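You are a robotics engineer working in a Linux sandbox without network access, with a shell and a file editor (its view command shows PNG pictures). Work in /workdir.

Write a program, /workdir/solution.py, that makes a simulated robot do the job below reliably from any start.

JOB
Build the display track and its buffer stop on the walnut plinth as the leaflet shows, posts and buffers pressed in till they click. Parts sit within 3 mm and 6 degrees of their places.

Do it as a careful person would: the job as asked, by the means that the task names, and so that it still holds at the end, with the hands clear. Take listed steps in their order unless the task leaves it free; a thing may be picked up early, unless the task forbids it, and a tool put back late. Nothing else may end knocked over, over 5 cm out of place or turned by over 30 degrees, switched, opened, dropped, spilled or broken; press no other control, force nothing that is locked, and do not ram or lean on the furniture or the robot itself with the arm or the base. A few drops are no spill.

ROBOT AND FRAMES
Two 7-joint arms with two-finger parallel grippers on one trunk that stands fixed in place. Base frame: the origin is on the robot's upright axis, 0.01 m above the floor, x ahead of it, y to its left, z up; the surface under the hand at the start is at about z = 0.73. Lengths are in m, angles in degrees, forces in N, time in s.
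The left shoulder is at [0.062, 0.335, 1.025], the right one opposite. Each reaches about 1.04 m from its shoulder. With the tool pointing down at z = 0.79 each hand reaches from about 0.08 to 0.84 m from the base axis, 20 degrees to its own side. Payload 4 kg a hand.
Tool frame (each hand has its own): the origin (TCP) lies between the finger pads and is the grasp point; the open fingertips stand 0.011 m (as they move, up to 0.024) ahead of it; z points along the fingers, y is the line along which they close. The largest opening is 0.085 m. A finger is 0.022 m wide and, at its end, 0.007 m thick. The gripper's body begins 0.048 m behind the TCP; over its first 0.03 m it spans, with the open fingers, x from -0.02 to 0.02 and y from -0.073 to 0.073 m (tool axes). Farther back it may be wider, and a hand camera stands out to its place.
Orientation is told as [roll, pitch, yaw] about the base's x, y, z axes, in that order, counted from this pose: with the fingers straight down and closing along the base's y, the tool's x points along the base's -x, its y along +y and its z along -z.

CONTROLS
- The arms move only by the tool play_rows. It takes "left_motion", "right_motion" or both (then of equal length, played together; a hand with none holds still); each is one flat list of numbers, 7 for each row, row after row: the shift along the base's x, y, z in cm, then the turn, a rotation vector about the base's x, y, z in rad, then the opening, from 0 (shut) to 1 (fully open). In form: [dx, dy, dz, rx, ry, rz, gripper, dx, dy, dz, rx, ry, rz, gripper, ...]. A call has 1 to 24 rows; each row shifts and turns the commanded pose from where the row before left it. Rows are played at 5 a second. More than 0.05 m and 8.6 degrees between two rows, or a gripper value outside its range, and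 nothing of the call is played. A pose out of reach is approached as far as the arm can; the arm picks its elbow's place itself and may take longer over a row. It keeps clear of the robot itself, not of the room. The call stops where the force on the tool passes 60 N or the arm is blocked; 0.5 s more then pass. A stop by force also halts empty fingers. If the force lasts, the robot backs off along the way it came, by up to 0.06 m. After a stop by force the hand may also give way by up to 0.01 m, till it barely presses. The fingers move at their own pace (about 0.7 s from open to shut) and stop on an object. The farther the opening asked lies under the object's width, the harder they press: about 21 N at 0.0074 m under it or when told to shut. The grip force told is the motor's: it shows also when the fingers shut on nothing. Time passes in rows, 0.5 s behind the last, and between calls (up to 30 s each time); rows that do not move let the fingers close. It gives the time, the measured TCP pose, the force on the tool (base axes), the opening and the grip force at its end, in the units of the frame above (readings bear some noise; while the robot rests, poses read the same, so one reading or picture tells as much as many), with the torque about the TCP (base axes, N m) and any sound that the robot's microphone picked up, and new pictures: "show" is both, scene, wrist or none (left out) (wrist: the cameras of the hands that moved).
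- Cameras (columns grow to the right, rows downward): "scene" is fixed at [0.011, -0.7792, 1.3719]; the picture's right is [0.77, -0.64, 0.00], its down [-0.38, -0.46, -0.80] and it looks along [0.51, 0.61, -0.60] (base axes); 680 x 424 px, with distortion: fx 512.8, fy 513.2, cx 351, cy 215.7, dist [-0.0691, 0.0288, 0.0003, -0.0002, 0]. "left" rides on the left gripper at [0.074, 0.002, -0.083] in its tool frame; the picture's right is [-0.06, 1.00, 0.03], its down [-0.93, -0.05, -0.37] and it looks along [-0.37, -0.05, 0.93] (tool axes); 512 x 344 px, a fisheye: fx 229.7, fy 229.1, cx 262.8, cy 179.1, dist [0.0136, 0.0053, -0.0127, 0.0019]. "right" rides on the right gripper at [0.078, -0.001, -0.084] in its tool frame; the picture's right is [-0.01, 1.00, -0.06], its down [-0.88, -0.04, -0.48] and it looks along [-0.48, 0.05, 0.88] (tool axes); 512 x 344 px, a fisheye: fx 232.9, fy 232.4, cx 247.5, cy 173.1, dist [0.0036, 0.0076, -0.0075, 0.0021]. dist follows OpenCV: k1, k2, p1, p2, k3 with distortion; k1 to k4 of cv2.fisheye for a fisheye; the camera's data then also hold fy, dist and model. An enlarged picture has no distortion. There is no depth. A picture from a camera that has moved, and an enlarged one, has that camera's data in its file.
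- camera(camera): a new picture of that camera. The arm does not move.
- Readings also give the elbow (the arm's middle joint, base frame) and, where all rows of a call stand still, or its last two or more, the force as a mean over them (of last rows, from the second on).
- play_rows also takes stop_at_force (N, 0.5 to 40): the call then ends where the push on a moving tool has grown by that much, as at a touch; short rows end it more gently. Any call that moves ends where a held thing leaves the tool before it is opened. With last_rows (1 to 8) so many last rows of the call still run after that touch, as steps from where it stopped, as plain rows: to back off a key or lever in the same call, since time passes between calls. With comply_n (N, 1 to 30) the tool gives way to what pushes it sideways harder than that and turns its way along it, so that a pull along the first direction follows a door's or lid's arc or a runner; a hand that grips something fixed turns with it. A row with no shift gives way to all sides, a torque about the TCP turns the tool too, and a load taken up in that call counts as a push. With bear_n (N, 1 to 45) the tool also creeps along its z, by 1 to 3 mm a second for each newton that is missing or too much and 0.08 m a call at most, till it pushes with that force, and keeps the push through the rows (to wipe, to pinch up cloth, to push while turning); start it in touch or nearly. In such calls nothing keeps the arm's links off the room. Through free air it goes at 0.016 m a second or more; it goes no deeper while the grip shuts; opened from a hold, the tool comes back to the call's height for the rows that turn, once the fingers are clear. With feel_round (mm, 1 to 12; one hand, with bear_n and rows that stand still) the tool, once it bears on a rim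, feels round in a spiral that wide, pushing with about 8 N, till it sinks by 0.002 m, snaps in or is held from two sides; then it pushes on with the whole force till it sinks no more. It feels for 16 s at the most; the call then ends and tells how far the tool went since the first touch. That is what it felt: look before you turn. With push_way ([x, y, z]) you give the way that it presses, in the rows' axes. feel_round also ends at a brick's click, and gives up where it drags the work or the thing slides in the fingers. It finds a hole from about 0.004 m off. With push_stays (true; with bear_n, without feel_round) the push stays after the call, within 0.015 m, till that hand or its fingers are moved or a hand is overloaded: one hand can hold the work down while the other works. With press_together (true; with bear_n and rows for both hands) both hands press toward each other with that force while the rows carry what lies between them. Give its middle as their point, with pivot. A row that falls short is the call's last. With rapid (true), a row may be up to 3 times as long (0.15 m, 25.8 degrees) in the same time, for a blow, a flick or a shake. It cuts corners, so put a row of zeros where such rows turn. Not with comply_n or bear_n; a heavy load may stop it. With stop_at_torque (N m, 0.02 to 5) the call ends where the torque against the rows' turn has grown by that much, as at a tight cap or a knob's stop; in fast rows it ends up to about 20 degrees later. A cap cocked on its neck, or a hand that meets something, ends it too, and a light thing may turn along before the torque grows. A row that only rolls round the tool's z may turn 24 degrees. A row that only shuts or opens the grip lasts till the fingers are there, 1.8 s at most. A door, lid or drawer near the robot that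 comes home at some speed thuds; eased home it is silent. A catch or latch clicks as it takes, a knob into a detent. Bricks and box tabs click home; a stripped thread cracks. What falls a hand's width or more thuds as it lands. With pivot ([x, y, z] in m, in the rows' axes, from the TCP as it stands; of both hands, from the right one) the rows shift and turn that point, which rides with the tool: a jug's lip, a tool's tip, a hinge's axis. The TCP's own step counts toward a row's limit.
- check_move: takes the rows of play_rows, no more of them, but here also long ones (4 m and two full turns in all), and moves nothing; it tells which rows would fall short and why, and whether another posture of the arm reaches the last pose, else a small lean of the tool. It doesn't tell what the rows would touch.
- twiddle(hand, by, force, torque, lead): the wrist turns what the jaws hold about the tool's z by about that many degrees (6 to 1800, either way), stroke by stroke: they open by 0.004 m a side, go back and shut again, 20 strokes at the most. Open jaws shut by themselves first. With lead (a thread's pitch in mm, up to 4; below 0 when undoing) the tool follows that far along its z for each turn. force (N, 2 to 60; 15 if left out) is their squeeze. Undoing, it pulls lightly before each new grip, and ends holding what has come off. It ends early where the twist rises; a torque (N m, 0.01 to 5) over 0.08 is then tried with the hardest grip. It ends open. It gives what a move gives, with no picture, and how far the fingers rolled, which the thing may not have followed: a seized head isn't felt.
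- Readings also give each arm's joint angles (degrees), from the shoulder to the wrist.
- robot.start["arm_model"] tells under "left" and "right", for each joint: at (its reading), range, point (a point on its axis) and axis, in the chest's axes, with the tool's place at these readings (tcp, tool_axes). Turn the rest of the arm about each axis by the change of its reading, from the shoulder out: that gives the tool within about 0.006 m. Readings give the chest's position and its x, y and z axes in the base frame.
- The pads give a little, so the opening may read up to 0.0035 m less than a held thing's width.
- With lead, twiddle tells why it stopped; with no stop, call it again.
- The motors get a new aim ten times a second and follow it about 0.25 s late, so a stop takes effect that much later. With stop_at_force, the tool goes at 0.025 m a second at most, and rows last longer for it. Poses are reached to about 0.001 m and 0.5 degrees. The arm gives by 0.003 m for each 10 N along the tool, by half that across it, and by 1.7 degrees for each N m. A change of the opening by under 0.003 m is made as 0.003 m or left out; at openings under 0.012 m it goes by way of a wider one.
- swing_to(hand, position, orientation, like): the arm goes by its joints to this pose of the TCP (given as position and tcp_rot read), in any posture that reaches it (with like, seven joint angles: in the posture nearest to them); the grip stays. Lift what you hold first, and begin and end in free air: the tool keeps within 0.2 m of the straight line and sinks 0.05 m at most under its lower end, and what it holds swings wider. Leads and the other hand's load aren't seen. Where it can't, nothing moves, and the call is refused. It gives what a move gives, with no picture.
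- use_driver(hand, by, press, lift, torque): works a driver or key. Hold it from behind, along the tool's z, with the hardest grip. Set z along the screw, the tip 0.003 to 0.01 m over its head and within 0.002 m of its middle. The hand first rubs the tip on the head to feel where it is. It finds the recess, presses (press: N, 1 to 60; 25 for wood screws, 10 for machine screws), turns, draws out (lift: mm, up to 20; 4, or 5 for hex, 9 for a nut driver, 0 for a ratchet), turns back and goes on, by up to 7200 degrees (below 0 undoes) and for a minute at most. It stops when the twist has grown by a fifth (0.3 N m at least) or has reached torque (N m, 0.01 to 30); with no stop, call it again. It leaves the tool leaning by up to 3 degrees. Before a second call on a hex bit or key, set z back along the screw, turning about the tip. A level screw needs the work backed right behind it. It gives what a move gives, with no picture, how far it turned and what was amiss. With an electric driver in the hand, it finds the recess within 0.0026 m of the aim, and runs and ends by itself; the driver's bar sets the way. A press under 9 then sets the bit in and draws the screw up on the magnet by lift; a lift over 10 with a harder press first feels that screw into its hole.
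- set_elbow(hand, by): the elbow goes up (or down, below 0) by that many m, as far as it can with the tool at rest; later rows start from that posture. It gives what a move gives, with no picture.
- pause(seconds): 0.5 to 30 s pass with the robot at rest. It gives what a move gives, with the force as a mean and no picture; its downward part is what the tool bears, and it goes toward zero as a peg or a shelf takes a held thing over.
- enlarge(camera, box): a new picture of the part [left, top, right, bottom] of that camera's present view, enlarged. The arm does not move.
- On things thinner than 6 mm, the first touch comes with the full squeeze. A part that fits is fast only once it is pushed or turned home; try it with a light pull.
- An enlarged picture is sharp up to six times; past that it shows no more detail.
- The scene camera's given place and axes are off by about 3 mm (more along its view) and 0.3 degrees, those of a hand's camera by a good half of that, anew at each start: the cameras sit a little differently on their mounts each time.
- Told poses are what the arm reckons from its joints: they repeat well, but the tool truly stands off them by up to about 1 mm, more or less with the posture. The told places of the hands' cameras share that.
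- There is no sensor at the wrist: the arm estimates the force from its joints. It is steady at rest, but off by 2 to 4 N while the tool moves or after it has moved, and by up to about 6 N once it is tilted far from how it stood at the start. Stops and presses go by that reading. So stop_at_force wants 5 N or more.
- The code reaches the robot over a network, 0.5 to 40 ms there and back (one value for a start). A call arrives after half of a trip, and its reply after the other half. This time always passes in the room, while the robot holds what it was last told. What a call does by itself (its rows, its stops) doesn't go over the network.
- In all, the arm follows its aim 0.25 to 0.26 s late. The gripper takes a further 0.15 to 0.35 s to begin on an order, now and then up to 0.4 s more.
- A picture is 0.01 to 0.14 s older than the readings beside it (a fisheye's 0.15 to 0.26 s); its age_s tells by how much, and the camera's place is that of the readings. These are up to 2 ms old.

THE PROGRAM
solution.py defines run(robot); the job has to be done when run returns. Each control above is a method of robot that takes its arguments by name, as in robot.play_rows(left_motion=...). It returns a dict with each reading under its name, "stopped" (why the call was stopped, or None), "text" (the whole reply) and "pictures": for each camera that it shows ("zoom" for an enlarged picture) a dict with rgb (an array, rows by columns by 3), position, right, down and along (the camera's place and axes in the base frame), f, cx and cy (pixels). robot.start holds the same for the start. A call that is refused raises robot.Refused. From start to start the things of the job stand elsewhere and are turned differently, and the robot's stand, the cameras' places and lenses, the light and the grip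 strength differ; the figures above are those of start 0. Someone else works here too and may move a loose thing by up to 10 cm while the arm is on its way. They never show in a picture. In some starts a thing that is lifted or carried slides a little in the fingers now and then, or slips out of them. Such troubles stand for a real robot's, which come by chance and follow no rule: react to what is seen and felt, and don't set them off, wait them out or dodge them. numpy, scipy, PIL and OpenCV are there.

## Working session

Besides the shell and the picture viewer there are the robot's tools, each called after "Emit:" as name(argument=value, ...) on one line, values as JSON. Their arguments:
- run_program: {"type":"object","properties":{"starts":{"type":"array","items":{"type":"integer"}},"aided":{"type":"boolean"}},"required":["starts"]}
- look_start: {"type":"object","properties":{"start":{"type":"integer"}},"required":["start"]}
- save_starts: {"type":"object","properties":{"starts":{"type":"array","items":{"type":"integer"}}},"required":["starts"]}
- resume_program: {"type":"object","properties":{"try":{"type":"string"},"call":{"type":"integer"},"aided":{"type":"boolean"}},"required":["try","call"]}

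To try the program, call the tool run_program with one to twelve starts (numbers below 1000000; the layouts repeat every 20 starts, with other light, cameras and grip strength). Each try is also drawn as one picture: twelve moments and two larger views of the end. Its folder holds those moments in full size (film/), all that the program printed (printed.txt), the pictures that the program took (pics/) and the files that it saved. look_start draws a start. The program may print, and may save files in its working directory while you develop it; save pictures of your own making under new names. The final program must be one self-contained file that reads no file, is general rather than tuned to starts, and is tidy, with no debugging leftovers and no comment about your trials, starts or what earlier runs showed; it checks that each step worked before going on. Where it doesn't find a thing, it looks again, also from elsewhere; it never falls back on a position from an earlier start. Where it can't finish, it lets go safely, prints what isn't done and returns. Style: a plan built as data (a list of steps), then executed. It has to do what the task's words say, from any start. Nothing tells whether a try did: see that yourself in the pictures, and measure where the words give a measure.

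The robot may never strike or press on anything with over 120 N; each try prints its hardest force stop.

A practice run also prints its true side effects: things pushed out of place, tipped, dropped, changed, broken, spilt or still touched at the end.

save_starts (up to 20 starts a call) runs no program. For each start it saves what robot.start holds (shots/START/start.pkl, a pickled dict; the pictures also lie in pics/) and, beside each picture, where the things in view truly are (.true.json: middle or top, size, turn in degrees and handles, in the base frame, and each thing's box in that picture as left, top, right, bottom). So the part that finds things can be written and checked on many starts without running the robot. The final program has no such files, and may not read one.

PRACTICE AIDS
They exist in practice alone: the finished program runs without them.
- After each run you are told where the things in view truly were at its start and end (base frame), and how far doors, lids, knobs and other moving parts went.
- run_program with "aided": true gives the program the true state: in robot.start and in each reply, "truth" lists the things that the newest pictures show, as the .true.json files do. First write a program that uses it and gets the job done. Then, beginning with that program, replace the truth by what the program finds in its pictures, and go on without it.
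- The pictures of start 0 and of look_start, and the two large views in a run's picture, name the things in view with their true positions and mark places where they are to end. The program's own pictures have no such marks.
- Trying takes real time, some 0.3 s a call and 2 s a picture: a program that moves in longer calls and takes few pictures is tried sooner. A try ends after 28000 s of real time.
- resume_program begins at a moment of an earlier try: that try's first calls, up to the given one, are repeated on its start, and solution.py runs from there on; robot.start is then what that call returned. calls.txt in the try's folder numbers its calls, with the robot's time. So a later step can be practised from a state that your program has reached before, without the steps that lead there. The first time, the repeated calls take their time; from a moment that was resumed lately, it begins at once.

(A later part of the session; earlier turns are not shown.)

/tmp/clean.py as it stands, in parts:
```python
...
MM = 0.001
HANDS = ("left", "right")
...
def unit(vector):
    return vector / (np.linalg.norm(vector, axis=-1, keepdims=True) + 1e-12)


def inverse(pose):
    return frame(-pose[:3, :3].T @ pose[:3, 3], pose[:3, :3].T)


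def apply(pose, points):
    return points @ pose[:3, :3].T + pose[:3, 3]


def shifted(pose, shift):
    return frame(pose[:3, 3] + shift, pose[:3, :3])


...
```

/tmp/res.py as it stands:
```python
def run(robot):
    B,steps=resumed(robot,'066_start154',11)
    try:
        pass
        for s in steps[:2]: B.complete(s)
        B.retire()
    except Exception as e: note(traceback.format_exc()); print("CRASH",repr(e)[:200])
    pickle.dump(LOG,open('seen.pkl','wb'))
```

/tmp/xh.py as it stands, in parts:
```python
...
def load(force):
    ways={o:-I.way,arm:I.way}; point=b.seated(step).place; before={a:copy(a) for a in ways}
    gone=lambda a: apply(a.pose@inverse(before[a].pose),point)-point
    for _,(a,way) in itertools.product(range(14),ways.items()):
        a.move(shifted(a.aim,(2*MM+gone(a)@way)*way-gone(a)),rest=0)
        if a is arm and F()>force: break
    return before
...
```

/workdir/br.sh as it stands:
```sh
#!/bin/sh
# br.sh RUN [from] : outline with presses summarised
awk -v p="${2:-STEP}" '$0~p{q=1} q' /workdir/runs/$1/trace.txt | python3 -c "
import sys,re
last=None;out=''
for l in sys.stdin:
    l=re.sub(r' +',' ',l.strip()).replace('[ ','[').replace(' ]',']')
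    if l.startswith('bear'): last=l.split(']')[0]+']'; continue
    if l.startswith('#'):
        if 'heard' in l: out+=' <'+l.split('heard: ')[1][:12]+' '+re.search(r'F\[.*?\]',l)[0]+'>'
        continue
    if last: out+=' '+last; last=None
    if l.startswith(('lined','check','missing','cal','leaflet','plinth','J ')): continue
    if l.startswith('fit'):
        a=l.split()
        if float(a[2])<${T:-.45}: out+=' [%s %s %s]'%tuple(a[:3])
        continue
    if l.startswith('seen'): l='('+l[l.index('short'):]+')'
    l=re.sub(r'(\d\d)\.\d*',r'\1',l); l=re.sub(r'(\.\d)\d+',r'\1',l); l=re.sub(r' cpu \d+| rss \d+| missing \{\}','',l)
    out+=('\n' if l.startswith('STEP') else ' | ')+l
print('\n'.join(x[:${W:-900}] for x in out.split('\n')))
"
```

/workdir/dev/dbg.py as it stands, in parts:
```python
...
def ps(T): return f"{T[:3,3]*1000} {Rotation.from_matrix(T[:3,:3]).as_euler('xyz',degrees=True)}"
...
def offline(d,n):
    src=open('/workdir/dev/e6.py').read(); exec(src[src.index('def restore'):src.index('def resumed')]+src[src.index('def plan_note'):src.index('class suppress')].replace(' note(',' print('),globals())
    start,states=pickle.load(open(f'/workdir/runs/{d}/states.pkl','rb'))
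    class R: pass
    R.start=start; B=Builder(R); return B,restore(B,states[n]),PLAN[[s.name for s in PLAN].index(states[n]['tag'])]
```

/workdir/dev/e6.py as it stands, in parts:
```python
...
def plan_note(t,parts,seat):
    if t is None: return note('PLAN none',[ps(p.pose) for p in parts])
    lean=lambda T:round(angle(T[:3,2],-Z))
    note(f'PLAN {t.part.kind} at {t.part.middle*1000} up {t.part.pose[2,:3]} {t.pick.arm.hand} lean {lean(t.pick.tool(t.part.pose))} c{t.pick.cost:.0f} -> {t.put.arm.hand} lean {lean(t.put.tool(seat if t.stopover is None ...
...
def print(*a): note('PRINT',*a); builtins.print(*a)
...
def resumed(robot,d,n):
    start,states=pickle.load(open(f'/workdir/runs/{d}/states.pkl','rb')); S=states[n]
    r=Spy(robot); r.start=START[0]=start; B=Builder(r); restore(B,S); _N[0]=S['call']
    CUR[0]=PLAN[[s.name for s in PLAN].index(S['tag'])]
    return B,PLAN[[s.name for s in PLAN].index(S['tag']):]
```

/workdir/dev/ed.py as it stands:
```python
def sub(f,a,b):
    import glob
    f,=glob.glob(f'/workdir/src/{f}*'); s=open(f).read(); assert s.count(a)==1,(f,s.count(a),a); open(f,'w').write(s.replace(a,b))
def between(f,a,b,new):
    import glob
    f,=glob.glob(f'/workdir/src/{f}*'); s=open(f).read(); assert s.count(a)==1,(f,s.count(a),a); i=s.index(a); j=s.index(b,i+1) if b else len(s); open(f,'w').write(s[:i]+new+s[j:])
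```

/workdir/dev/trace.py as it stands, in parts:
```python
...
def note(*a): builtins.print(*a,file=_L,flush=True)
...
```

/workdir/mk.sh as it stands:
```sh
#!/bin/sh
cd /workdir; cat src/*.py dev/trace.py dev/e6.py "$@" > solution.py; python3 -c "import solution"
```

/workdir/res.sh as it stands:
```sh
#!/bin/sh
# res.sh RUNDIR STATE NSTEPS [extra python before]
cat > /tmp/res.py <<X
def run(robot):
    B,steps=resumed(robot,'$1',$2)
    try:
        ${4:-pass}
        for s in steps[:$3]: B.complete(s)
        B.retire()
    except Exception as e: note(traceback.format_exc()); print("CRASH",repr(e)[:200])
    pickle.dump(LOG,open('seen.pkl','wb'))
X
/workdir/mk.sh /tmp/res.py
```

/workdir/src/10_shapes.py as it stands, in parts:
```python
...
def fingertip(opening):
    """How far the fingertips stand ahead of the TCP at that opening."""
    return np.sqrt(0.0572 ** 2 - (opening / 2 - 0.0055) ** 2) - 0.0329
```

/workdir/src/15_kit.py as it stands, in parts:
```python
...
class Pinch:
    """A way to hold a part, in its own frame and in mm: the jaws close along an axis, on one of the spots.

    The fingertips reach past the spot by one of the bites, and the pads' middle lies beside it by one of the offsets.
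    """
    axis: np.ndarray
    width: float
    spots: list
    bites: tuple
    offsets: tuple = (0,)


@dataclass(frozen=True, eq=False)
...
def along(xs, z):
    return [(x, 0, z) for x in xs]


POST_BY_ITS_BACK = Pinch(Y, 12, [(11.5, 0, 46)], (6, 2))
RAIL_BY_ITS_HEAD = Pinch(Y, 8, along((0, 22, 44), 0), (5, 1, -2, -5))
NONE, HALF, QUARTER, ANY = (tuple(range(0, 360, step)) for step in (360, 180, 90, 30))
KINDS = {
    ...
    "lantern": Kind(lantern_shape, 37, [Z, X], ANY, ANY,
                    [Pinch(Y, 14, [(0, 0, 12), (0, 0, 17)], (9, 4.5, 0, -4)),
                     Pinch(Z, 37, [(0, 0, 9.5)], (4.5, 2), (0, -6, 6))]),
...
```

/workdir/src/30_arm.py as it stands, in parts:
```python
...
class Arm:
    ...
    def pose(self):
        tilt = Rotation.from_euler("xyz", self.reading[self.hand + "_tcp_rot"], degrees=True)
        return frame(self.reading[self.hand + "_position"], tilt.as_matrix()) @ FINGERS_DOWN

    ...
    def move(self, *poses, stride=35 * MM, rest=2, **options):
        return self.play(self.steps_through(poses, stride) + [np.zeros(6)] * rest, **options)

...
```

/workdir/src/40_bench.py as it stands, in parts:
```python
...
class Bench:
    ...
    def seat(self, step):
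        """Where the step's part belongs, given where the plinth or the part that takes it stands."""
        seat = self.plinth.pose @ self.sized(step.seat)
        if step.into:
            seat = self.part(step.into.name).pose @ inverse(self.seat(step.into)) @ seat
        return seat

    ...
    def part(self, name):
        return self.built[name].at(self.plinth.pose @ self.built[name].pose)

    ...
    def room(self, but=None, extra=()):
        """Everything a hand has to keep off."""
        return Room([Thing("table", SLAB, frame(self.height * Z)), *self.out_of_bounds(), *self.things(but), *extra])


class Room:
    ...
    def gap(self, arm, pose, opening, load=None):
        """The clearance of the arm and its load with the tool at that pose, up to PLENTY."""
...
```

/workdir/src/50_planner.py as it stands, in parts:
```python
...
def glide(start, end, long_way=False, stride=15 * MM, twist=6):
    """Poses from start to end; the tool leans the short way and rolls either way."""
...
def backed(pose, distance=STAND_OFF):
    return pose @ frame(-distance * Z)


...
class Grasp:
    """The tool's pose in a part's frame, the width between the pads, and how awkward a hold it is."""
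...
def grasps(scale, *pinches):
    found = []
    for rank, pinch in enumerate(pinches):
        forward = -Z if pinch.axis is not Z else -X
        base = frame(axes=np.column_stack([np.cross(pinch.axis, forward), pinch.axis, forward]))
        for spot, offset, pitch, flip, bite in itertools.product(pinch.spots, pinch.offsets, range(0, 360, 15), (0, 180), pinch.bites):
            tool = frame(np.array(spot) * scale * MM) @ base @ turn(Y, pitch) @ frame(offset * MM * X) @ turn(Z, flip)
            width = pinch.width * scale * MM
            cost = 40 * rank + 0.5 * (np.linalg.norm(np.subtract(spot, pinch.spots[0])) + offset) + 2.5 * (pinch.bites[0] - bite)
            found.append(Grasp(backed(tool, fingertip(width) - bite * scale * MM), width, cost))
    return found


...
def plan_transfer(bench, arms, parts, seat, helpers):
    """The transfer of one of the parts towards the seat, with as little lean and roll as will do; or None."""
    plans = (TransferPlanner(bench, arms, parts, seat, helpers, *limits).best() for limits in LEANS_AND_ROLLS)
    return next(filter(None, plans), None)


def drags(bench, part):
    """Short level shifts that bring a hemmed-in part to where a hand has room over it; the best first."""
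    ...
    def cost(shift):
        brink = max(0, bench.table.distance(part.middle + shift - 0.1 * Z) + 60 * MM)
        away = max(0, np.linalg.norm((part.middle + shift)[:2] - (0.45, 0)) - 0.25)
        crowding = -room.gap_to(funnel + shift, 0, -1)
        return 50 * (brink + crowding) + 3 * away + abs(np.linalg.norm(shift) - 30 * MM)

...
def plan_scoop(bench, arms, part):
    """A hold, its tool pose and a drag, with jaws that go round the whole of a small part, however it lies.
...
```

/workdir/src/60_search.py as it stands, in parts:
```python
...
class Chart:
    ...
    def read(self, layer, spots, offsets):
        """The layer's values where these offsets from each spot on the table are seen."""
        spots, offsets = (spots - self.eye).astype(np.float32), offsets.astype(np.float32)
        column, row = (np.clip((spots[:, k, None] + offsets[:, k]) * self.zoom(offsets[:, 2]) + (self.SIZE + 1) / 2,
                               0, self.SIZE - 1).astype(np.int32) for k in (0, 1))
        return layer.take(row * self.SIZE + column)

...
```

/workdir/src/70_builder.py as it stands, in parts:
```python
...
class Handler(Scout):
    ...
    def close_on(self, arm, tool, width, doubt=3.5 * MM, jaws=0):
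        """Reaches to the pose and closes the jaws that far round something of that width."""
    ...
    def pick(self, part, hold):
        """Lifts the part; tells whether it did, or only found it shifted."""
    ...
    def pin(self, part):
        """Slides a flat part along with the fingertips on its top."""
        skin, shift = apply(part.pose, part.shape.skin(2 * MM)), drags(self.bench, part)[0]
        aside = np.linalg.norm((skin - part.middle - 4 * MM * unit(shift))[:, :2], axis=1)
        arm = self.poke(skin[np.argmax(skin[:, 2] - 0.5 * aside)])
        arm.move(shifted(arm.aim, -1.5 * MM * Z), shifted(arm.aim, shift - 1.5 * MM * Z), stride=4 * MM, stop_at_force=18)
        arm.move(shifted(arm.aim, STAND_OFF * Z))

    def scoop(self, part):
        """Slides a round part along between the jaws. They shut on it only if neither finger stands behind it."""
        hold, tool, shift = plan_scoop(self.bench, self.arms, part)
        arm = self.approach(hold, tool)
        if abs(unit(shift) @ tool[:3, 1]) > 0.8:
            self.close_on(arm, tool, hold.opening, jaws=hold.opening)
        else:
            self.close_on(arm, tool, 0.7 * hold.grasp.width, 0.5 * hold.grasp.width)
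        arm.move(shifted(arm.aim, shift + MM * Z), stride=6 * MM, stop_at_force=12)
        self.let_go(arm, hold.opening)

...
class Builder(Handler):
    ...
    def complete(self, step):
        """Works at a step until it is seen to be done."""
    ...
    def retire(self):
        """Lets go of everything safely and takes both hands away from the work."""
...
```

```bash
cd /workdir && export OMP_NUM_THREADS=1 && python3 - <<'E'
exec(open('dev/dbg.py').read())
B,b,step=offline('070_start165',41)
p=[t for t in b.loose if t.kind=='lantern'][0]
print(b.scale, ps(inverse(b.plinth.pose)@p.pose), apply(inverse(b.plinth.pose),p.middle)*1000, (inverse(b.plinth.pose)@p.pose)[:3,2], ps(b.plinth.pose))
print({k:ps(v.pose) for k,v in b.fixtures.items()})
E
ls runs/070_start165/pics | tail -5; python3 - <<'E'
from PIL import Image
im=Image.open('/workdir/runs/070_start165/film/11_1925s.png'); print(im.size)
E
```

```text
0.9556767492856808 [113.38 -34.43   7.41] [-138.13  -89.69  101.57] [106.08 -29.02   7.37] [-0.8  0.6 -0. ] [545.46 127.11 756.88] [  0.1   -0.22 -75.58]
{'leaflet': '[642.61 168.4  738.24] [ 0.01  0.01 11.84]', 'holder': '[ 617.33 -160.52  754.6 ] [  0.16  -0.23 -76.08]', 'rest': '[408.17 123.04 749.28] [-0.01  0.41 94.53]'}
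997_left.png
998_zoom.json
998_zoom.png
999_zoom.json
999_zoom.png
(640, 400)
```

View /workdir/runs/070_start165/film/11_1925s.png

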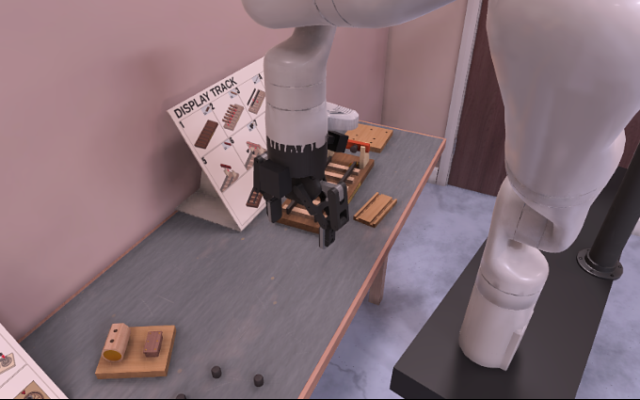

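```bash
cd /workdir && export OMP_NUM_THREADS=1 && python3 - <<'E'
exec(open('dev/ed.py').read())
sub('15','''    The fingertips reach past the spot by one of the bites, and the pads' middle lies beside it by one of the offsets.
    """''','''    The fingertips reach past the spot by one of the bites, and the pads' middle lies beside it by one of the offsets.
    A round flank meets the pads only along a line; if its points are given, some of them have to lie well within the pads.
    """''')
sub('15','''    offsets: tuple = (0,)
''','''    offsets: tuple = (0,)
    flank: list = ()
''')
sub('15','''[Pinch(Y, 14, [(0, 0, 12), (0, 0, 17)], (9, 4.5, 0, -4)),''','''[Pinch(Y, 14, [(0, 0, 12), (0, 0, 17)], (9, 4.5, 2.5, 0, -4), flank=[(0, 0, z) for z in range(20)]),''')
sub('50','''            found.append(Grasp(backed(tool, fingertip(width) - bite * scale * MM), width, cost))
''','''            aside, _, ahead = apply(inverse(tool), np.reshape(pinch.flank, (-1, 3)) * scale * MM).T / MM
            if not pinch.flank or np.sum((np.abs(aside) < 10) & (ahead < bite * scale - 2)) >= 3:
                found.append(Grasp(backed(tool, fingertip(width) - bite * scale * MM), width, cost))
''')
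E
python3 - <<'E'
exec(open('dev/dbg.py').read())
for st in (27,28,30,32,33,35,36,37,41):
    B,b,step=offline('070_start165',st)
    parts=[t for t in b.loose if t.kind=='lantern']
    t0=time.time(); t=plan_transfer(b,B.arms,parts,b.seat(step),{})
    plan_note(t,parts,b.seat(step)); print(st,'%.1fs'%(time.time()-t0))
    if t: 
        tool=t.pick.tool(t.part.pose); print('   tip corners z',apply(tool,np.array([(x*11*MM,0,fingertip(.014)) for x in (-1,1)]))[:,2]*1000-b.height*1000,'open',t.pick.opening)
E
```

```text
Still running in the background as job /tmp/bash_jobs.1000/7993d58defff (pid 16499).<stdin>:6: UserWarning: Gimbal lock detected. Setting third angle to zero since it is not possible to uniquely determine all angles.
```

```bash
sleep 120; cat /tmp/bash_jobs.1000/7993d58defff/stdout; ps aux --sort=-%cpu | head -4 | cut -c1-200
```

```text
PLAN none ['[648.9  -68.38 744.65] [  0.48 -89.68  55.73]']
27 40.9s
PLAN none ['[634.03 -63.15 744.87] [ 179.85  -89.81 -110.61]']
28 40.1s
PLAN none ['[634.5  -64.06 745.07] [ 171.99  -89.97 -102.38]']
30 41.9s
PLAN none ['[634.96 -65.45 745.09] [  0.98 -89.86  69.72]']
32 45.0s
PLAN lantern at [639.16 -70.56 744.79] up [ 1.    0.   -0.02] left lean 29 c50 -> left lean 30 c36  STOP [463.29 -64.77 750.93] [ 90. -90.   0.]
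33 10.5s
   tip corners z [ 1.17 11.88] open 0.01837947448999953
PLAN none ['[643.79 -66.7  744.17] [  0.28 -89.59  51.8 ]']
35 44.9s
PLAN lantern at [655.79 -56.27 744.52] up [ 1.    0.   -0.01] left lean 0 c21 -> left lean 0 c13  STOP [472.13 -72.73 750.93] [  0. -90.   0.]
36 62.3s
   tip corners z [2.05 1.9 ] open 0.02737947448999953
PLAN lantern at [462.6  -72.46 744.25] up [ 1. -0.  0.] right lean 0 c11 -> right lean 0 c11  STOP [472.13 -72.73 750.93] [  0. -90.   0.]
37 265.5s
   tip corners z [1.78 1.68] open 0.02737947448999953
PLAN none ['[540.34   8.75 764.66] [-179.86  -89.65   67.71]']
41 53.8s
USER       PID %CPU %MEM    VSZ   RSS TTY      STAT START   TIME COMMAND
root         1  0.3  0.3  67332 14500 ?        S<Ll Jan04   4:15 /process_api --firecracker-init --addr 0.0.0.0:2024 --max-ws-buffer-size 32768 --block-local-connections --log-vsock-port 5002 --contro
root     14983  0.2  0.0      0     0 ?        I    16:13   0:19 [kdamond.0]
```

```bash
cd /workdir && export OMP_NUM_THREADS=1 && python3 - <<'E'
exec(open('dev/ed.py').read())
sub('15','''[Pinch(Y, 14, [(0, 0, 12), (0, 0, 17)], (9, 4.5, 2.5, 0, -4), flank=[(0, 0, z) for z in range(20)]),''','''[Pinch(Y, 14, on_axis((12, 17, 6)), (9, 4.5, 2.5, 0, -4), flank=on_axis(range(20))),''')
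sub('15','''    return [(x, 0, z) for x in xs]
''','''    return [(x, 0, z) for x in xs]


def on_axis(zs):
    return [(0, 0, z) for z in zs]
''')
E
timeout 500 python3 - <<'E'
exec(open('dev/dbg.py').read())
import cProfile,pstats
for st in (37,36,28):
    B,b,step=offline('070_start165',st)
    parts=[t for t in b.loose if t.kind=='lantern']
    t0=time.time(); pr=cProfile.Profile()
    if st==28: pr.enable()
    t=plan_transfer(b,B.arms,parts,b.seat(step),{}); pr.disable()
    plan_note(t,parts,b.seat(step)); print(st,'%.1fs'%(time.time()-t0))
    if t: 
        tool=t.pick.tool(t.part.pose); print('   tip corners z',apply(tool,np.array([(x*11*MM,0,fingertip(.014)) for x in (-1,1)]))[:,2]*1000-b.height*1000,'open',t.pick.opening, apply(t.pick.grasp.tool,np.array([(x*11*MM,0,fingertip(.014)) for x in (-1,1)]))*1000)
pstats.Stats(pr).sort_stats('cumtime').print_stats(12)
E
```

```text
PLAN lantern at [462.6  -72.46 744.25] up [ 1. -0.  0.] right lean 45 c56 -> right lean 45 c54  
37 9.5s
   tip corners z [16.46  0.98] open 0.02737947448999953 [[10.49  0.    0.66]
 [-5.07  0.   16.22]]
PLAN lantern at [655.79 -56.27 744.52] up [ 1.    0.   -0.01] right lean 45 c70 -> right lean 45 c54  
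36 9.3s
   tip corners z [ 1.17 16.83] open 0.01837947448999953 [[-5.07 -0.   16.22]
 [10.49  0.    0.66]]
PLAN lantern at [630.81 -71.64 744.84] up [ 1.  0. -0.] right lean 0 c22 -> right lean 0 c14  STOP [472.46 -74.32 750.93] [  0. -90.   0.]
28 14.4s
   tip corners z [2.28 2.36] open 0.02237947448999953 [[ 4.29  0.   16.73]
 [ 4.29  0.   -5.27]]
         5962158 function calls (5940655 primitive calls) in 14.371 seconds

   Ordered by: cumulative time
   List reduced from 213 to 12 due to restriction <12>

   ncalls  tottime  percall  cumtime  percall filename:lineno(function)
        1    0.000    0.000   14.373   14.373 <string>:1499(plan_transfer)
        1    0.000    0.000   14.373   14.373 {built-in method builtins.next}
        2    0.000    0.000   14.373    7.187 <string>:1501(<genexpr>)
       25    0.219    0.009   14.328    0.573 <string>:1300(holds)
    10594    0.042    0.000   10.722    0.001 <string>:1180(gap)
    20443    2.897    0.000   10.051    0.000 <string>:1168(gap_to)
        1    0.000    0.000    9.949    9.949 <string>:1439(__init__)
   399278    5.265    0.000    5.265    0.000 {method 'reduce' of 'numpy.ufunc' objects}
        1    0.000    0.000    4.424    4.424 <string>:1453(best)
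        4    0.000    0.000    4.272    1.068 <string>:1449(picks)
62613/41111    0.014    0.000    3.833    0.000 {built-in method builtins.min}
     4647    0.006    0.000    3.823    0.001 <string>:1321(<genexpr>)

<stdin>:9: UserWarning: Gimbal lock detected. Setting third angle to zero since it is not possible to uniquely determine all angles.
```

```bash
cd /workdir && export OMP_NUM_THREADS=1 && python3 - <<'E'
exec(open('dev/ed.py').read())
sub('70','''            self.close_on(arm, tool, hold.opening, jaws=hold.opening)
''','''            span = min(hold.opening, 2 * np.abs(apply(inverse(tool), part.corners)[:, 1]).max() + 6 * MM)
            self.close_on(arm, tool, span, jaws=span)
''')
E
awk '/STEP rail 2 call 282/{q=1} /STEP post 1/{q=0} q' runs/070_start165/trace.txt | grep "^J\|^PLAN\|^STEP\|^PRINT\|FOUND\|'stop_at_force': 18\|left the tool\|NO ROUTE" | head -60 | cut -c1-170; grep "^PLAN rail\|^J rail\|^J rest" runs/070_start165/trace.txt | head -8| cut -c1-170
```

```text
STEP rail 2 call 282 state 7 cpu 74 rss 317 missing {}
PLAN none ['[629.74 144.7  746.91] [ -2.01   0.46 103.9 ]']
  #288 t393 l n6 d[-4.83  8.75 -1.5 ] {'stop_at_force': 18} -> [624.9 154.4 779.4] F[ 0.4 -1.6  2.6] w0.0 g13.7 J7 59.8 | 
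J rail slot0 score 0.57 at [603.23 175.5  746.71] up [-0.    0.03  1.  ] n0
J rail slot0 score 0.47 at [627.11 156.68 742.3 ] up [-0.    1.   -0.02] n0
FOUND state 8
PLAN none ['[603.23 175.5  746.71] [  1.66   0.02 104.36]']
PRINT rail 2: no hand can reach there
STEP rail 2 call 304 state 9 cpu 112 rss 317 missing {'rail': 1}
J rail slot0 score 0.70 at [624.67 152.54 746.15] up [ 0.   -0.02  1.  ] n0
FOUND state 10
PLAN none ['[624.67 152.54 746.15] [ -1.01  -0.12 104.09]']
  #317 t452 l n11 d[-7.3 29.1 -1.5] {'stop_at_force': 18} -> [617.6 185.3 779.4] F[-0.4 -1.3  2.7] w0.0 g19.4 J7 61.6 | 
J rail slot0 score 0.55 at [603.21 175.86 746.73] up [-0.    0.03  1.  ] n0
J rail slot0 score 0.73 at [618.11 178.19 745.97] up [-0.    0.05  1.  ] n0
FOUND state 11
PLAN none ['[618.11 178.19 745.97] [  2.99   0.09 104.11]']
  #333 t488 l n11 d[  7.31 -29.09  -1.5 ] {'stop_at_force': 18} -> [627.6 146.1 779.4] F[-3.1  3.6  2.7] w0.0 g14.5 J7 59.9 | 
J rail slot0 score 0.46 at [635.42 158.7  741.84] up [ 0.   -1.   -0.01] n0
J rail slot2 score 0.40 at [634.83 160.41 738.89] up [-0.   -1.   -0.03] n0
J rail slot0 score 0.80 at [625.35 152.47 746.79] up [-0.   -0.03  1.  ] n0
FOUND state 12
PLAN none ['[625.35 152.47 746.79] [ -1.92   0.08 103.99]']
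  #357 t531 l n11 d[-7.25 29.11 -1.5 ] {'stop_at_force': 18} -> [617.4 185.8 779.4] F[ 2.3 -1.7  2.7] w0.0 g18.0 J7 62.3 | 
J rail slot0 score 0.50 at [604.16 173.01 746.86] up [0.   0.03 1.  ] n0
J rail slot0 score 0.45 at [629.46 185.66 741.99] up [-0. -1. -0.] n0
J rail slot2 score 0.41 at [628.94 184.72 738.36] up [ 0.   -0.99  0.14] n0
J rail slot0 score 0.83 at [619.16 179.2  746.85] up [-0.   -0.03  1.  ] n0
FOUND state 13
PLAN none ['[619.16 179.2  746.85] [ -1.98   0.23 103.92]']
  #385 t576 l n10 d[-6.01 24.27 -1.5 ] {'stop_at_force': 18} -> [612.3 204.8 779.4] F[ 1.  -2.1  3.4] w0.0 g12.5 J7 53.0 | 
J rail slot0 score 0.53 at [603.04 177.51 746.82] up [-0.    0.03  1.  ] n0
J rail slot0 score 0.40 at [615.17 206.75 742.19] up [-0.    1.   -0.01] n0
J rail slot2 score 0.66 at [612.78 201.02 746.84] up [ 0.   -0.02  1.  ] n0
FOUND state 14
PLAN none ['[612.78 201.02 746.84] [ -1.03  -0.08 103.97]']
  #408 t617 l n11 d[  7.24 -29.11  -1.5 ] {'stop_at_force': 18} -> [621.1 168.1 779.6] F[-1.3  4.9  3.4] w0.0 g14.5 J7 41.8 | 
J rail slot0 score 0.73 at [619.66 175.36 746.78] up [-0.   -0.03  1.  ] n0
FOUND state 15
PLAN none ['[619.66 175.36 746.78] [ -1.81   0.17 103.97]']
  #425 t656 l n6 d[-2.41  9.7  -1.5 ] {'stop_at_force': 18} -> [615.9 189.3 779.4] F[ 0.1 -2.   3.4] w0.0 g13.9 J7 43.0 | 
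PRINT rail 2: no rail could be taken the right way
STEP rail 2 call 432 state 16 cpu 232 rss 317 missing {'rail': 1}
J rail slot0 score 0.52 at [604.51 170.85 746.77] up [0.   0.03 1.  ] n0
J rail slot0 score 0.72 at [615.97 185.09 746.6 ] up [0.   0.05 1.  ] n0
FOUND state 17
PLAN rail at [615.97 185.09 746.6 ] up [0.   0.05 1.  ] left lean 3 c41 -> left lean 0 c25  
J rest slot0 score 0.70 at [409.07 124.98 743.72] up [ 0.   -0.01  1.  ] n0
J rail slot1 score 0.68 at [426.94 126.29 752.51] up [ 0.   -0.01  1.  ] n0
J rail slot0 score 0.36 at [342.5  137.38 746.78] up [ 0.01 -0.02  1.  ] n0
J rail slot0 score 0.35 at [ 408.87 -183.09  746.8 ] up [-0.    0.03  1.  ] n0
J rail slot0 score 0.32 at [728.54 676.42 746.81] up [-0.   -0.03  1.  ] n0
J rail slot0 score 0.39 at [749.89 538.3  746.82] up [-0.   -0.03  1.  ] n0
J rail slot0 score 0.44 at [602.66 175.91 746.87] up [0.   0.05 1.  ] n0
J rail slot0 score 0.50 at [632.3  149.73 741.98] up [0.   1.   0.01] n0
```

```bash
cd /workdir && export OMP_NUM_THREADS=1 && python3 - <<'E'
exec(open('dev/ed.py').read())
sub('50','''        return 50 * (brink + crowding) + 3 * away''','''        return 50 * (brink + crowding) + 0.4 * (crowding > MM) + 3 * away''')
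E
timeout 550 python3 - <<'E'
exec(open('dev/dbg.py').read())
for st in (7,10,13):
    B,b,step=offline('070_start165',st)
    parts=[t for t in b.loose if t.kind=='rail']; p=parts[0]
    sh=drags(b,p); print(st,p.middle*1000,[s*1000 for s in sh])
    p.pose=shifted(p.pose,sh[0]); t0=time.time()
    t=plan_transfer(b,B.arms,parts,b.seat(step),{})
    plan_note(t,parts,b.seat(step)); print(st,'%.1fs'%(time.time()-t0))
for st in (27,32,35):
    B,b,step=offline('070_start165',st)
    p=[t for t in b.loose if t.kind=='lantern'][0]
    t0=time.time(); h,tool,s=plan_scoop(b,B.arms,p); print(st,p.middle*1000,s*1000,unit(s)@tool[:3,1],h.opening,time.time()-t0)
E
```

```text
7 [629.74 144.7  746.91] [array([-44.43, 179.59,   0.  ]), array([-4.83,  8.75,  0.  ]), array([-3.47,  3.6 ,  0.  ]), array([ -0.19, -10.  ,   0.  ]), array([-1.39, -4.8 ,  0.  ]), array([-4.28,  2.58,  0.  ]), array([-2.58, -4.28,  0.  ]), array([-4.8 ,  1.39,  0.  ]), array([-3.6 , -3.47,  0.  ]), array([-5. ,  0.1,  0. ]), array([-4.38, -2.42,  0.  ]), array([-4.85, -1.2 ,  0.  ]), array([ 1.2 , -4.85,  0.  ])]
PLAN rail at [585.31 324.28 746.91] up [-0.01 -0.04  1.  ] left lean 2 c12 -> left lean 0 c10  
7 2.4s
10 [624.67 152.54 746.15] [array([-41.39, 164.89,   0.  ]), array([ 2.43, -9.7 ,  0.  ]), array([0.08, 5.  , 0.  ]), array([ 2.43, -4.37,  0.  ]), array([-2.43,  4.37,  0.  ]), array([-0.08, -5.  ,  0.  ])]
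PLAN rail at [583.28 317.42 746.15] up [ 0.   -0.02  1.  ] left lean 1 c11 -> left lean 0 c10  
10 2.3s
13 [619.16 179.2  746.85] [array([-32.47, 131.04,   0.  ]), array([ 1.2 , -4.85,  0.  ]), array([-2.42,  4.38,  0.  ]), array([-0.09, -5.  ,  0.  ]), array([0.09, 5.  , 0.  ])]
PLAN rail at [586.69 310.24 746.85] up [-0.   -0.03  1.  ] left lean 2 c22 -> left lean 0 c21  
13 2.1s
27 [643.85 -75.92 744.7 ] [-28.32   9.9    0.  ] -0.9869323453376297 0.04936003972357019 5.322575569152832
32 [631.96 -74.02 745.12] [17.33 24.49  0.  ] -0.9671630864094458 0.04936003972357019 6.032910346984863
35 [638.21 -73.86 744.23] [18.55 23.58  0.  ] -0.9788565918058092 0.044360039723570194 5.423950433731079
```

```bash
cd /workdir && export OMP_NUM_THREADS=1 && python3 - <<'E'
exec(open('dev/ed.py').read())
sub('70','''        """Slides a flat part along with the fingertips on its top."""''','''        """Slides a flat part along with the fingertips on its top, as far as the hand has room."""''')
sub('70','''        arm.move(shifted(arm.aim, -1.5 * MM * Z), shifted(arm.aim, shift - 1.5 * MM * Z), stride=4 * MM, stop_at_force=18)
''','''        start, room = shifted(arm.aim, -1.5 * MM * Z), self.bench.room(but=part)
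        way = glide(start, shifted(start, shift), stride=4 * MM)
        arm.move(start, *itertools.takewhile(lambda pose: room.gap(arm, pose, 0) > -2 * MM, way), stop_at_force=18)
''')
E
./res.sh 070_start165 7 1
```

```text
(no output)
```

Emit:
resume_program(try="070_start165", call=282)

```text
start 165: the program ran to its end; ended at 458 s after 48 calls; force stops 0; side effects: none; picture: runs/071_start165/film.png
truly, at the start (base frame, m): walnut track plinth middle [0.544, 0.127, 0.748], turned -76.0 degrees; oak sleeper middle [0.405, 0.362, 0.746], turned 25.0 degrees; oak sleeper middle [0.347, 0.36, 0.746], turned 37.0 degrees; oak sleeper middle [0.52, 0.533, 0.746], turned -125.0 degrees; oak sleeper middle [0.355, 0.537, 0.746], turned -65.0 degrees; oak sleeper middle [0.573, 0.456, 0.746], turned -45.0 degrees; oak sleeper middle [0.471, -0.16, 0.746], turned 77.0 degrees; black rail middle [0.629, 0.145, 0.747], turned 104.0 degrees; black rail middle [0.426, 0.126, 0.753], turned -86.0 degrees; red stop beam middle [0.382, 0.481, 0.745], turned -155.0 degrees; brass stop lantern middle [0.714, -0.076, 0.756], turned 102.0 degrees; buffer stop post middle [0.584, -0.14, 0.781], turned 104.0 degrees; buffer stop post middle [0.636, -0.127, 0.781], turned 105.0 degrees; black buffer middle [0.511, -0.068, 0.746], turned 6.0 degrees; black buffer middle [0.705, -0.131, 0.746], turned -50.0 degrees; grooved rail holder middle [0.408, 0.124, 0.744], turned -86.0 degrees
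truly, at the end (base frame, m): walnut track plinth middle [0.544, 0.127, 0.748], turned -76.0 degrees; oak sleeper middle [0.511, 0.257, 0.761], turned 104.0 degrees; oak sleeper middle [0.563, 0.053, 0.761], turned 104.0 degrees; oak sleeper middle [0.532, 0.175, 0.761], turned -76.0 degrees; oak sleeper middle [0.542, 0.134, 0.761], turned 104.0 degrees; oak sleeper middle [0.522, 0.216, 0.761], turned 104.0 degrees; oak sleeper middle [0.553, 0.094, 0.761], turned 104.0 degrees; black rail middle [0.504, 0.145, 0.771], turned -76.0 degrees; black rail middle [0.571, 0.161, 0.771], turned -76.0 degrees; red stop beam middle [0.382, 0.481, 0.745], turned -155.0 degrees; brass stop lantern middle [0.714, -0.076, 0.756], turned 102.0 degrees; buffer stop post middle [0.584, -0.14, 0.781], turned 104.0 degrees; buffer stop post middle [0.636, -0.127, 0.781], turned 105.0 degrees; black buffer middle [0.511, -0.068, 0.746], turned 6.0 degrees; black buffer middle [0.705, -0.131, 0.746], turned -50.0 degrees; black pin cap middle [0.315, 0.614, 0.746], turned -137.0 degrees
```

```bash
cd /workdir && cat > resn.sh <<'S'
#!/bin/sh
# resn.sh RUNDIR:STATE:NSTEPS ... : one build for several resumes, told apart by the robot's time
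cat > /tmp/res.py <<X
def run(robot):
    def miss(c):
        S=pickle.load(open(f'/workdir/runs/{c[0]}/states.pkl','rb'))[1][int(c[1])]
        return abs(max(a['reading']['time_s'] for a in S['arms'])-robot.start['time_s'])+300*sum(np.linalg.norm(np.subtract(a['reading'][h+'_position'],robot.start[h+'_position'])) for a,h in zip(S['arms'],HANDS) if h+'_position' in robot.start)
    d,n,k=min([c.split(':') for c in '$*'.split()],key=miss)
    B,steps=resumed(robot,d,int(n))
    try:
        for s in steps[:int(k)]: B.complete(s)
        B.retire()
    except Exception as e: note(traceback.format_exc()); print("CRASH",repr(e)[:200])
X
/workdir/mk.sh /tmp/res.py
S
chmod +x resn.sh; ./resn.sh 070_start165:26:1 070_start166:5:2 070_start162:9:1
```

```text
(no output)
```

Emit:
resume_program(try="070_start165", call=838)

```text
start 165: the program ran to its end; ended at 1779 s after 364 calls; force stops 0; side effects: none; picture: runs/072_start165/film.png
truly, at the start (base frame, m): walnut track plinth middle [0.544, 0.127, 0.748], turned -76.0 degrees; oak sleeper middle [0.405, 0.362, 0.746], turned 25.0 degrees; oak sleeper middle [0.347, 0.36, 0.746], turned 37.0 degrees; oak sleeper middle [0.52, 0.533, 0.746], turned -125.0 degrees; oak sleeper middle [0.355, 0.537, 0.746], turned -65.0 degrees; oak sleeper middle [0.573, 0.456, 0.746], turned -45.0 degrees; oak sleeper middle [0.471, -0.16, 0.746], turned 77.0 degrees; black rail middle [0.629, 0.145, 0.747], turned 104.0 degrees; black rail middle [0.426, 0.126, 0.753], turned -86.0 degrees; red stop beam middle [0.382, 0.481, 0.745], turned -155.0 degrees; brass stop lantern middle [0.714, -0.076, 0.756], turned 102.0 degrees; buffer stop post middle [0.584, -0.14, 0.781], turned 104.0 degrees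; buffer stop post middle [0.636, -0.127, 0.781], turned 105.0 degrees; black buffer middle [0.511, -0.068, 0.746], turned 6.0 degrees; black buffer middle [0.705, -0.131, 0.746], turned -50.0 degrees; grooved rail holder middle [0.408, 0.124, 0.744], turned -86.0 degrees
truly, at the end (base frame, m): walnut track plinth middle [0.544, 0.127, 0.748], turned -76.0 degrees; oak sleeper middle [0.511, 0.257, 0.761], turned 104.0 degrees; oak sleeper middle [0.563, 0.053, 0.761], turned 104.0 degrees; oak sleeper middle [0.532, 0.175, 0.761], turned -76.0 degrees; oak sleeper middle [0.543, 0.134, 0.761], turned 104.0 degrees; oak sleeper middle [0.522, 0.216, 0.761], turned 104.0 degrees; oak sleeper middle [0.553, 0.094, 0.761], turned 104.0 degrees; black rail middle [0.505, 0.146, 0.771], turned 104.0 degrees; black rail middle [0.571, 0.161, 0.771], turned -76.0 degrees; red stop beam middle [0.4, 0.292, 0.745], turned -117.0 degrees; brass stop lantern middle [0.552, 0.017, 0.764], turned 82.0 degrees; buffer stop post middle [0.528, -0.009, 0.785], turned -76.0 degrees; buffer stop post middle [0.623, 0.016, 0.785], turned -76.0 degrees; black buffer middle [0.453, -0.019, 0.746], turned -63.0 degrees; black buffer middle [0.446, 0.003, 0.746], turned -49.0 degrees; grooved rail holder middle [0.432, 0.099, 0.744], turned -86.0 degrees
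lantern: the lantern is not in its seat
lantern: the lantern is wedged
lantern: the lantern is wedged
lantern: the lantern is wedged
lantern: the lantern is wedged
lantern: the lantern is wedged
lantern: the lantern is wedged
lantern: the lantern is wedged
lantern: the lantern is wedged
CRASH Setback('lantern could not be fitted')
```

Emit:
resume_program(try="070_start166", call=184)

```text
start 166: the program ran to its end; ended at 348 s after 56 calls; force stops 0; side effects: none; picture: runs/073_start166/film.png
truly, at the start (base frame, m): walnut track plinth middle [0.526, 0.06, 0.754], turned -86.0 degrees; oak sleeper middle [0.405, 0.326, 0.752], turned -87.0 degrees; oak sleeper middle [0.446, 0.259, 0.752], turned 77.0 degrees; oak sleeper middle [0.343, 0.422, 0.752], turned -178.0 degrees; oak sleeper middle [0.486, 0.537, 0.752], turned -75.0 degrees; oak sleeper middle [0.653, 0.383, 0.752], turned -81.0 degrees; oak sleeper middle [0.541, 0.403, 0.752], turned 19.0 degrees; black rail middle [0.309, 0.098, 0.753], turned 94.0 degrees; black rail middle [0.404, 0.085, 0.758], turned -76.0 degrees; red stop beam middle [0.386, -0.174, 0.751], turned -111.0 degrees; brass stop lantern middle [0.382, -0.074, 0.762], turned 97.0 degrees; buffer stop post middle [0.61, -0.189, 0.786], turned 67.0 degrees; buffer stop post middle [0.658, -0.209, 0.786], turned 67.0 degrees; black buffer middle [0.471, -0.229, 0.752], turned -101.0 degrees; black buffer middle [0.453, -0.302, 0.752], turned -163.0 degrees; grooved rail holder middle [0.387, 0.08, 0.75], turned -76.0 degrees
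truly, at the end (base frame, m): walnut track plinth middle [0.526, 0.061, 0.754], turned -86.0 degrees; oak sleeper middle [0.526, 0.068, 0.766], turned -86.0 degrees; oak sleeper middle [0.52, 0.15, 0.766], turned 94.0 degrees; oak sleeper middle [0.523, 0.11, 0.766], turned 94.0 degrees; oak sleeper middle [0.531, -0.013, 0.766], turned -86.0 degrees; oak sleeper middle [0.517, 0.191, 0.766], turned 94.0 degrees; oak sleeper middle [0.529, 0.027, 0.766], turned -86.0 degrees; black rail middle [0.309, 0.098, 0.753], turned 94.0 degrees; black rail middle [0.404, 0.085, 0.758], turned -76.0 degrees; red stop beam middle [0.386, -0.174, 0.751], turned -111.0 degrees; brass stop lantern middle [0.382, -0.074, 0.762], turned 97.0 degrees; buffer stop post middle [0.61, -0.189, 0.786], turned 67.0 degrees; buffer stop post middle [0.658, -0.209, 0.786], turned 67.0 degrees; black buffer middle [0.471, -0.229, 0.752], turned -101.0 degrees; black buffer middle [0.453, -0.302, 0.752], turned -163.0 degrees; black pin cap middle [0.298, 0.655, 0.752], turned -28.0 degrees
```

Emit:
resume_program(try="070_start162", call=286)

```text
start 162: the program ran to its end; ended at 482 s after 50 calls; force stops 0; side effects: none; picture: runs/074_start162/film.png
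truly, at the start (base frame, m): walnut track plinth middle [0.598, 0.121, 0.759], turned -79.0 degrees; oak sleeper middle [0.529, 0.376, 0.757], turned -156.0 degrees; oak sleeper middle [0.528, -0.151, 0.757], turned -143.0 degrees; oak sleeper middle [0.424, 0.377, 0.757], turned -89.0 degrees; oak sleeper middle [0.39, 0.466, 0.757], turned -79.0 degrees; oak sleeper middle [0.52, 0.496, 0.757], turned 112.0 degrees; oak sleeper middle [0.712, 0.378, 0.757], turned -76.0 degrees; black rail middle [0.445, 0.049, 0.764], turned -70.0 degrees; black rail middle [0.482, 0.063, 0.764], turned -70.0 degrees; red stop beam middle [0.68, 0.456, 0.756], turned 6.0 degrees; brass stop lantern middle [0.848, -0.12, 0.768], turned -137.0 degrees; buffer stop post middle [0.646, -0.194, 0.795], turned 109.0 degrees; buffer stop post middle [0.701, -0.175, 0.795], turned 109.0 degrees; black buffer middle [0.596, -0.256, 0.757], turned -106.0 degrees; black buffer middle [0.546, -0.26, 0.757], turned 67.0 degrees; grooved rail holder middle [0.463, 0.056, 0.755], turned -70.0 degrees
truly, at the end (base frame, m): walnut track plinth middle [0.599, 0.121, 0.759], turned -79.0 degrees; oak sleeper middle [0.597, 0.129, 0.772], turned -79.0 degrees; oak sleeper middle [0.606, 0.085, 0.772], turned 101.0 degrees; oak sleeper middle [0.571, 0.264, 0.772], turned 101.0 degrees; oak sleeper middle [0.58, 0.219, 0.772], turned -79.0 degrees; oak sleeper middle [0.589, 0.174, 0.772], turned -79.0 degrees; oak sleeper middle [0.615, 0.04, 0.772], turned -79.0 degrees; black rail middle [0.63, 0.158, 0.784], turned -79.0 degrees; black rail middle [0.557, 0.143, 0.784], turned -79.0 degrees; red stop beam middle [0.68, 0.456, 0.756], turned 6.0 degrees; brass stop lantern middle [0.848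, -0.12, 0.768], turned -137.0 degrees; buffer stop post middle [0.678, -0.005, 0.799], turned -79.0 degrees; buffer stop post middle [0.573, -0.025, 0.799], turned -79.0 degrees; black buffer middle [0.596, -0.256, 0.757], turned -106.0 degrees; black buffer middle [0.546, -0.26, 0.757], turned 67.0 degrees; black pin cap middle [0.382, 0.565, 0.756], turned -65.0 degrees
```

```bash
cd /workdir && grep -v "^bear\|^lined" runs/072_start165/trace.txt | head -60 | cut -c1-170; W=700 ./br.sh 074_start162
```

```text
STEP lantern call 838 state 0 cpu 1 rss 125 missing {'lantern': 1}
  #840 t1220 l n8 d[  64.24 -161.74  -17.21]  -> [642.2  79.2 968.1] F[-0.8 -0.1 -1.5] w84.8 g0.0 J7 34.3 | 
NO ROUTE left [642.2  79.2 968.1] [-174.4  -19.8  -17.3] [627.24  30.16 977.99] [175.04  -6.84 -58.97]
  #842 t1223 l n12 d[-242.2   220.8    30.14]  -> [400.5 300.4 997.4] F[ 1.8 -1.6 -0.3] w84.8 g0.1 J7 81.4 | 
  #843 t1227 l n1 d[0 0 0]  -> [400. 300. 998.] F[-2.6  0.1  1. ] w84.8 g0.0 J7 13.8 | 
  #845 t1230 l n13 d[ 227.24 -269.84  -20.01]  -> [627.2  30.9 978. ] F[-0.5  1.3 -1.7] w84.8 g0.0 J7 20.2 | 
  #852 t1236 l n7 d[-96.62  45.88 -79.18]  -> [531.   76.1 899.7] F[ 1.5 -0.8 -1.4] w84.8 g0.1 J7 -7.0 | 
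J lantern slot0 score 0.53 at [574.41  13.77 774.88] up [ 0. -0.  1.] n0
  #859 t1241 l n8 d[-33.78 -73.77  35.77]  -> [497.5   2.4 935.8] F[ 0.2  1.9 -0.9] w84.8 g0.0 J7 -5.0 | 
J lantern slot2 score 0.64 at [574.97  13.78 773.59] up [ 0.01 -0.01  1.  ] n0
FOUND state 1
PLAN lantern at [574.97  13.78 773.59] up [ 0.01 -0.01  1.  ] right lean 46 c53 -> right lean 45 c30  
  #862 t1275 l n18 d[-177.5   497.6    42.44]  -> [319.6 500.5 978.6] F[-1.4 -0.4 -0.9] w84.8 g0.0 J7 123.9 | 
  #863 t1277 r n4 d[0. 0. 0.]  -> [ 253.9 -456.3  991.5] F[0.6 0.3 0.1] w22.1 g0.0 J7 112.7 | 
  #865 t1281 r n19 d[ 330.03  423.99 -170.44]  -> [584.2 -32.7 821.6] F[0.5 0.6 1.9] w22.1 g0.0 J7 74.7 | 
  fit1 lantern 0.74 moved [0.3  0.45 0.16] [ 0.19  0.09 -0.  ]
  #867 t1282 r n2 d[ -1.9   10.85 -10.39]  -> [582.1 -22.9 810.9] F[-0.2  0.1  0.5] w22.1 g0.0 J7 74.7 | 
  #868 t1284 r n1 d[ -4.63  22.6  -21.  ] {'stop_at_force': 8} -> [577.4   1.1 790.2] F[0.3 0.1 0.9] w22.1 g0.0 J7 74.0 | 
  #869 t1286 r n4 d[0. 0. 0.]  -> [577.4   1.  790.2] F[0.3 0.1 1. ] w13.1 g23.7 J7 74.0 | 
  #870 t1288 r n6 d[ 0.  0. 45.]  -> [577.4   0.5 835.8] F[ 0.5 -0.3  0.7] w13.1 g24.4 J7 71.7 | 
  #872 t1291 r n16 d[-15.14   8.27  48.2 ]  -> [562.2   8.4 883.3] F[0.8 2.  0.5] w13.1 g23.8 J7 -35.5 | 
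  fit2 work 0.30 moved [ 0.34  0.43 -0.27] [-0.14 -0.17 -0.06]
  fit3 work 0.30 moved [ 0.68 -0.11 -0.6 ] [ 0.16  0.04 -0.02]
  fit4 work 0.67 moved [ 0.62 -0.26 -0.19] [ 0.14  0.1  -0.03]
  fit5 beam 0.23 moved [-0.    0.01 -0.02] [ 0.   -0.02  0.17]
  fit6 beam 0.25 moved [-0.29  1.04 -0.01] [-0.    0.    1.38]
  fit7 lantern 0.81 moved [ 0.37 -1.22  0.45] [ 0.81 -0.28 -0.  ]
  #874 t1293 r n4 d[  0.18   0.96 -18.79]  -> [562.5   9.9 864.1] F[1.3 1.9 0. ] w13.1 g23.4 J7 -35.8 | 
  fit8 work 0.29 moved [ 0.16  0.45 -0.54] [ 0.21 -0.08  0.08]
  fit9 work 0.28 moved [ 0.15  0.45 -0.59] [ 0.19 -0.1   0.08]
  fit10 work 0.78 moved [ 0.1   0.32 -0.11] [0.12 0.04 0.05]
  fit11 beam 0.18 moved [ 0.04 -0.15 -0.01] [0.03 0.01 0.22]
  fit12 beam 0.19 moved [-0.15  0.57  0.01] [-0.   -0.    0.08]
  fit13 lantern 0.84 moved [ 0.33 -0.23 -0.04] [-0.08 -1.68 -0.01]
  #876 t1294 r n2 d[ 0.43  0.41 -1.34]  -> [562.8  10.  863.6] F[1.  1.7 0. ] w13.1 g23.9 J7 -35.7 | 
  #877 t1295 r n2 d[ 0.    0.41 -2.9 ]  -> [562.7  10.3 859.7] F[1.5 1.6 0.5] w13.1 g23.9 J7 -35.8 | 
  #878 t1297 r n7 d[  0.01   0.08 -13.54] {'stop_at_force': 7} -> [562.6  10.6 846.4] F[1.  2.5 0.5] w13.1 g24.2 J7 -36.1 | 
missing -3.7567174309243825
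  #879 t1299 r n4 d[0. 0. 0.]  -> [562.6  10.7 846.5] F[1.1 2.6 0.4] w19.8 g0.0 J7 -36.1 | 
  #880 t1301 r n6 d[-29.94  -7.67  32.71]  -> [532.4   2.8 878.7] F[ 1.3  2.3 -1.1] w19.8 g0.0 J7 -35.0 | 
  #882 t1303 r n8 d[  5.02 -25.23 135.38]  -> [ 537.5  -22.4 1015.1] F[-0.1  1.3 -0.5] w19.8 g0.1 J7 2.2 | 
  #883 t1306 r n6 d[0. 0. 0.]  -> [ 537.5  -22.4 1014.9] F[ 0.   1.2 -0.5] w85.1 g0.1 J7 2.2 | 
  fit14 work 0.35 moved [ 0.15  1.61 -0.31] [-0.23 -0.18 -0.25]
  fit15 work 0.36 moved [ 0.16  1.61 -0.3 ] [-0.23 -0.18 -0.25]
  fit16 work 0.66 moved [ 0.02  1.66 -0.03] [ 0.08  0.08 -0.17]
  fit17 beam 0.13 moved [ 0.   -0.    0.01] [-0.    0.    0.07]
  fit18 beam 0.14 moved [-0.13  0.52  0.01] [ 0.    0.   -0.47]
  fit19 lantern 0.18 moved [ 0.33  0.43 -0.02] [-0.15  0.15  0.  ]
seen lantern [-0.34  0.43 -0.02] [-0.18 -0.1   0.  ] short 0.0 off 0.6
  #886 t1309 r n8 d[ -85.58    0.07 -112.8 ]  -> [451.5 -21.9 902. ] F[ 0.7  0.8 -1. ] w85.1 g0.2 J7 -48.7 | 
  fit20 work 0.29 moved [ 0.11 -0.83 -0.3 ] [-0.31 -0.25  0.28]
  fit21 work 0.29 moved [ 0.1  -0.83 -0.29] [-0.31 -0.26  0.29]
  fit22 work 0.74 moved [ 0.96 -0.82 -0.14] [ 0.05 -0.02 -0.05]
  fit23 beam 0.12 moved [-0.2   0.75 -0.14] [-0.09  0.04  0.2 ]
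  fit24 beam 0.16 moved [-0.3   1.18 -0.01] [-0.01 -0.    0.29]
  fit25 lantern 0.05 moved [-0.16  0.39  0.39] [-0.09 -0.18 -0.  ]
  fit26 lantern 0.08 moved [-0.24  1.08  0.34] [-0.89 -0.77 -0.01]
seen lantern [-1.11  0.03  0.34] [ 0.53 -1.05 -0.  ] short 0.0 off 1.7
PRINT lantern: the lantern is not in its seat
  #888 t1310 l n1 d[0. 0. 0.]  -> [319.8 500.4 978.7] F[-2.4  0.5  1.2] w84.8 g0.0 J7 123.8 | 

STEP post 2 call 286 state 0 | PLAN post at [700 -174 794] up [-0. 0. 1.] right lean 0 c0 -> right lean 0 c0 <snap F[-6.4 -2.5 23.5]> bear [0.1 -0.3 -4.1] | (short 0.1 off 1.3)
```

```bash
cd /workdir && cp -r src src_bak074 && ./mk.sh && df -h /workdir | tail -1
```

```text
/dev/vda        252G   11G   71G  14% /
```

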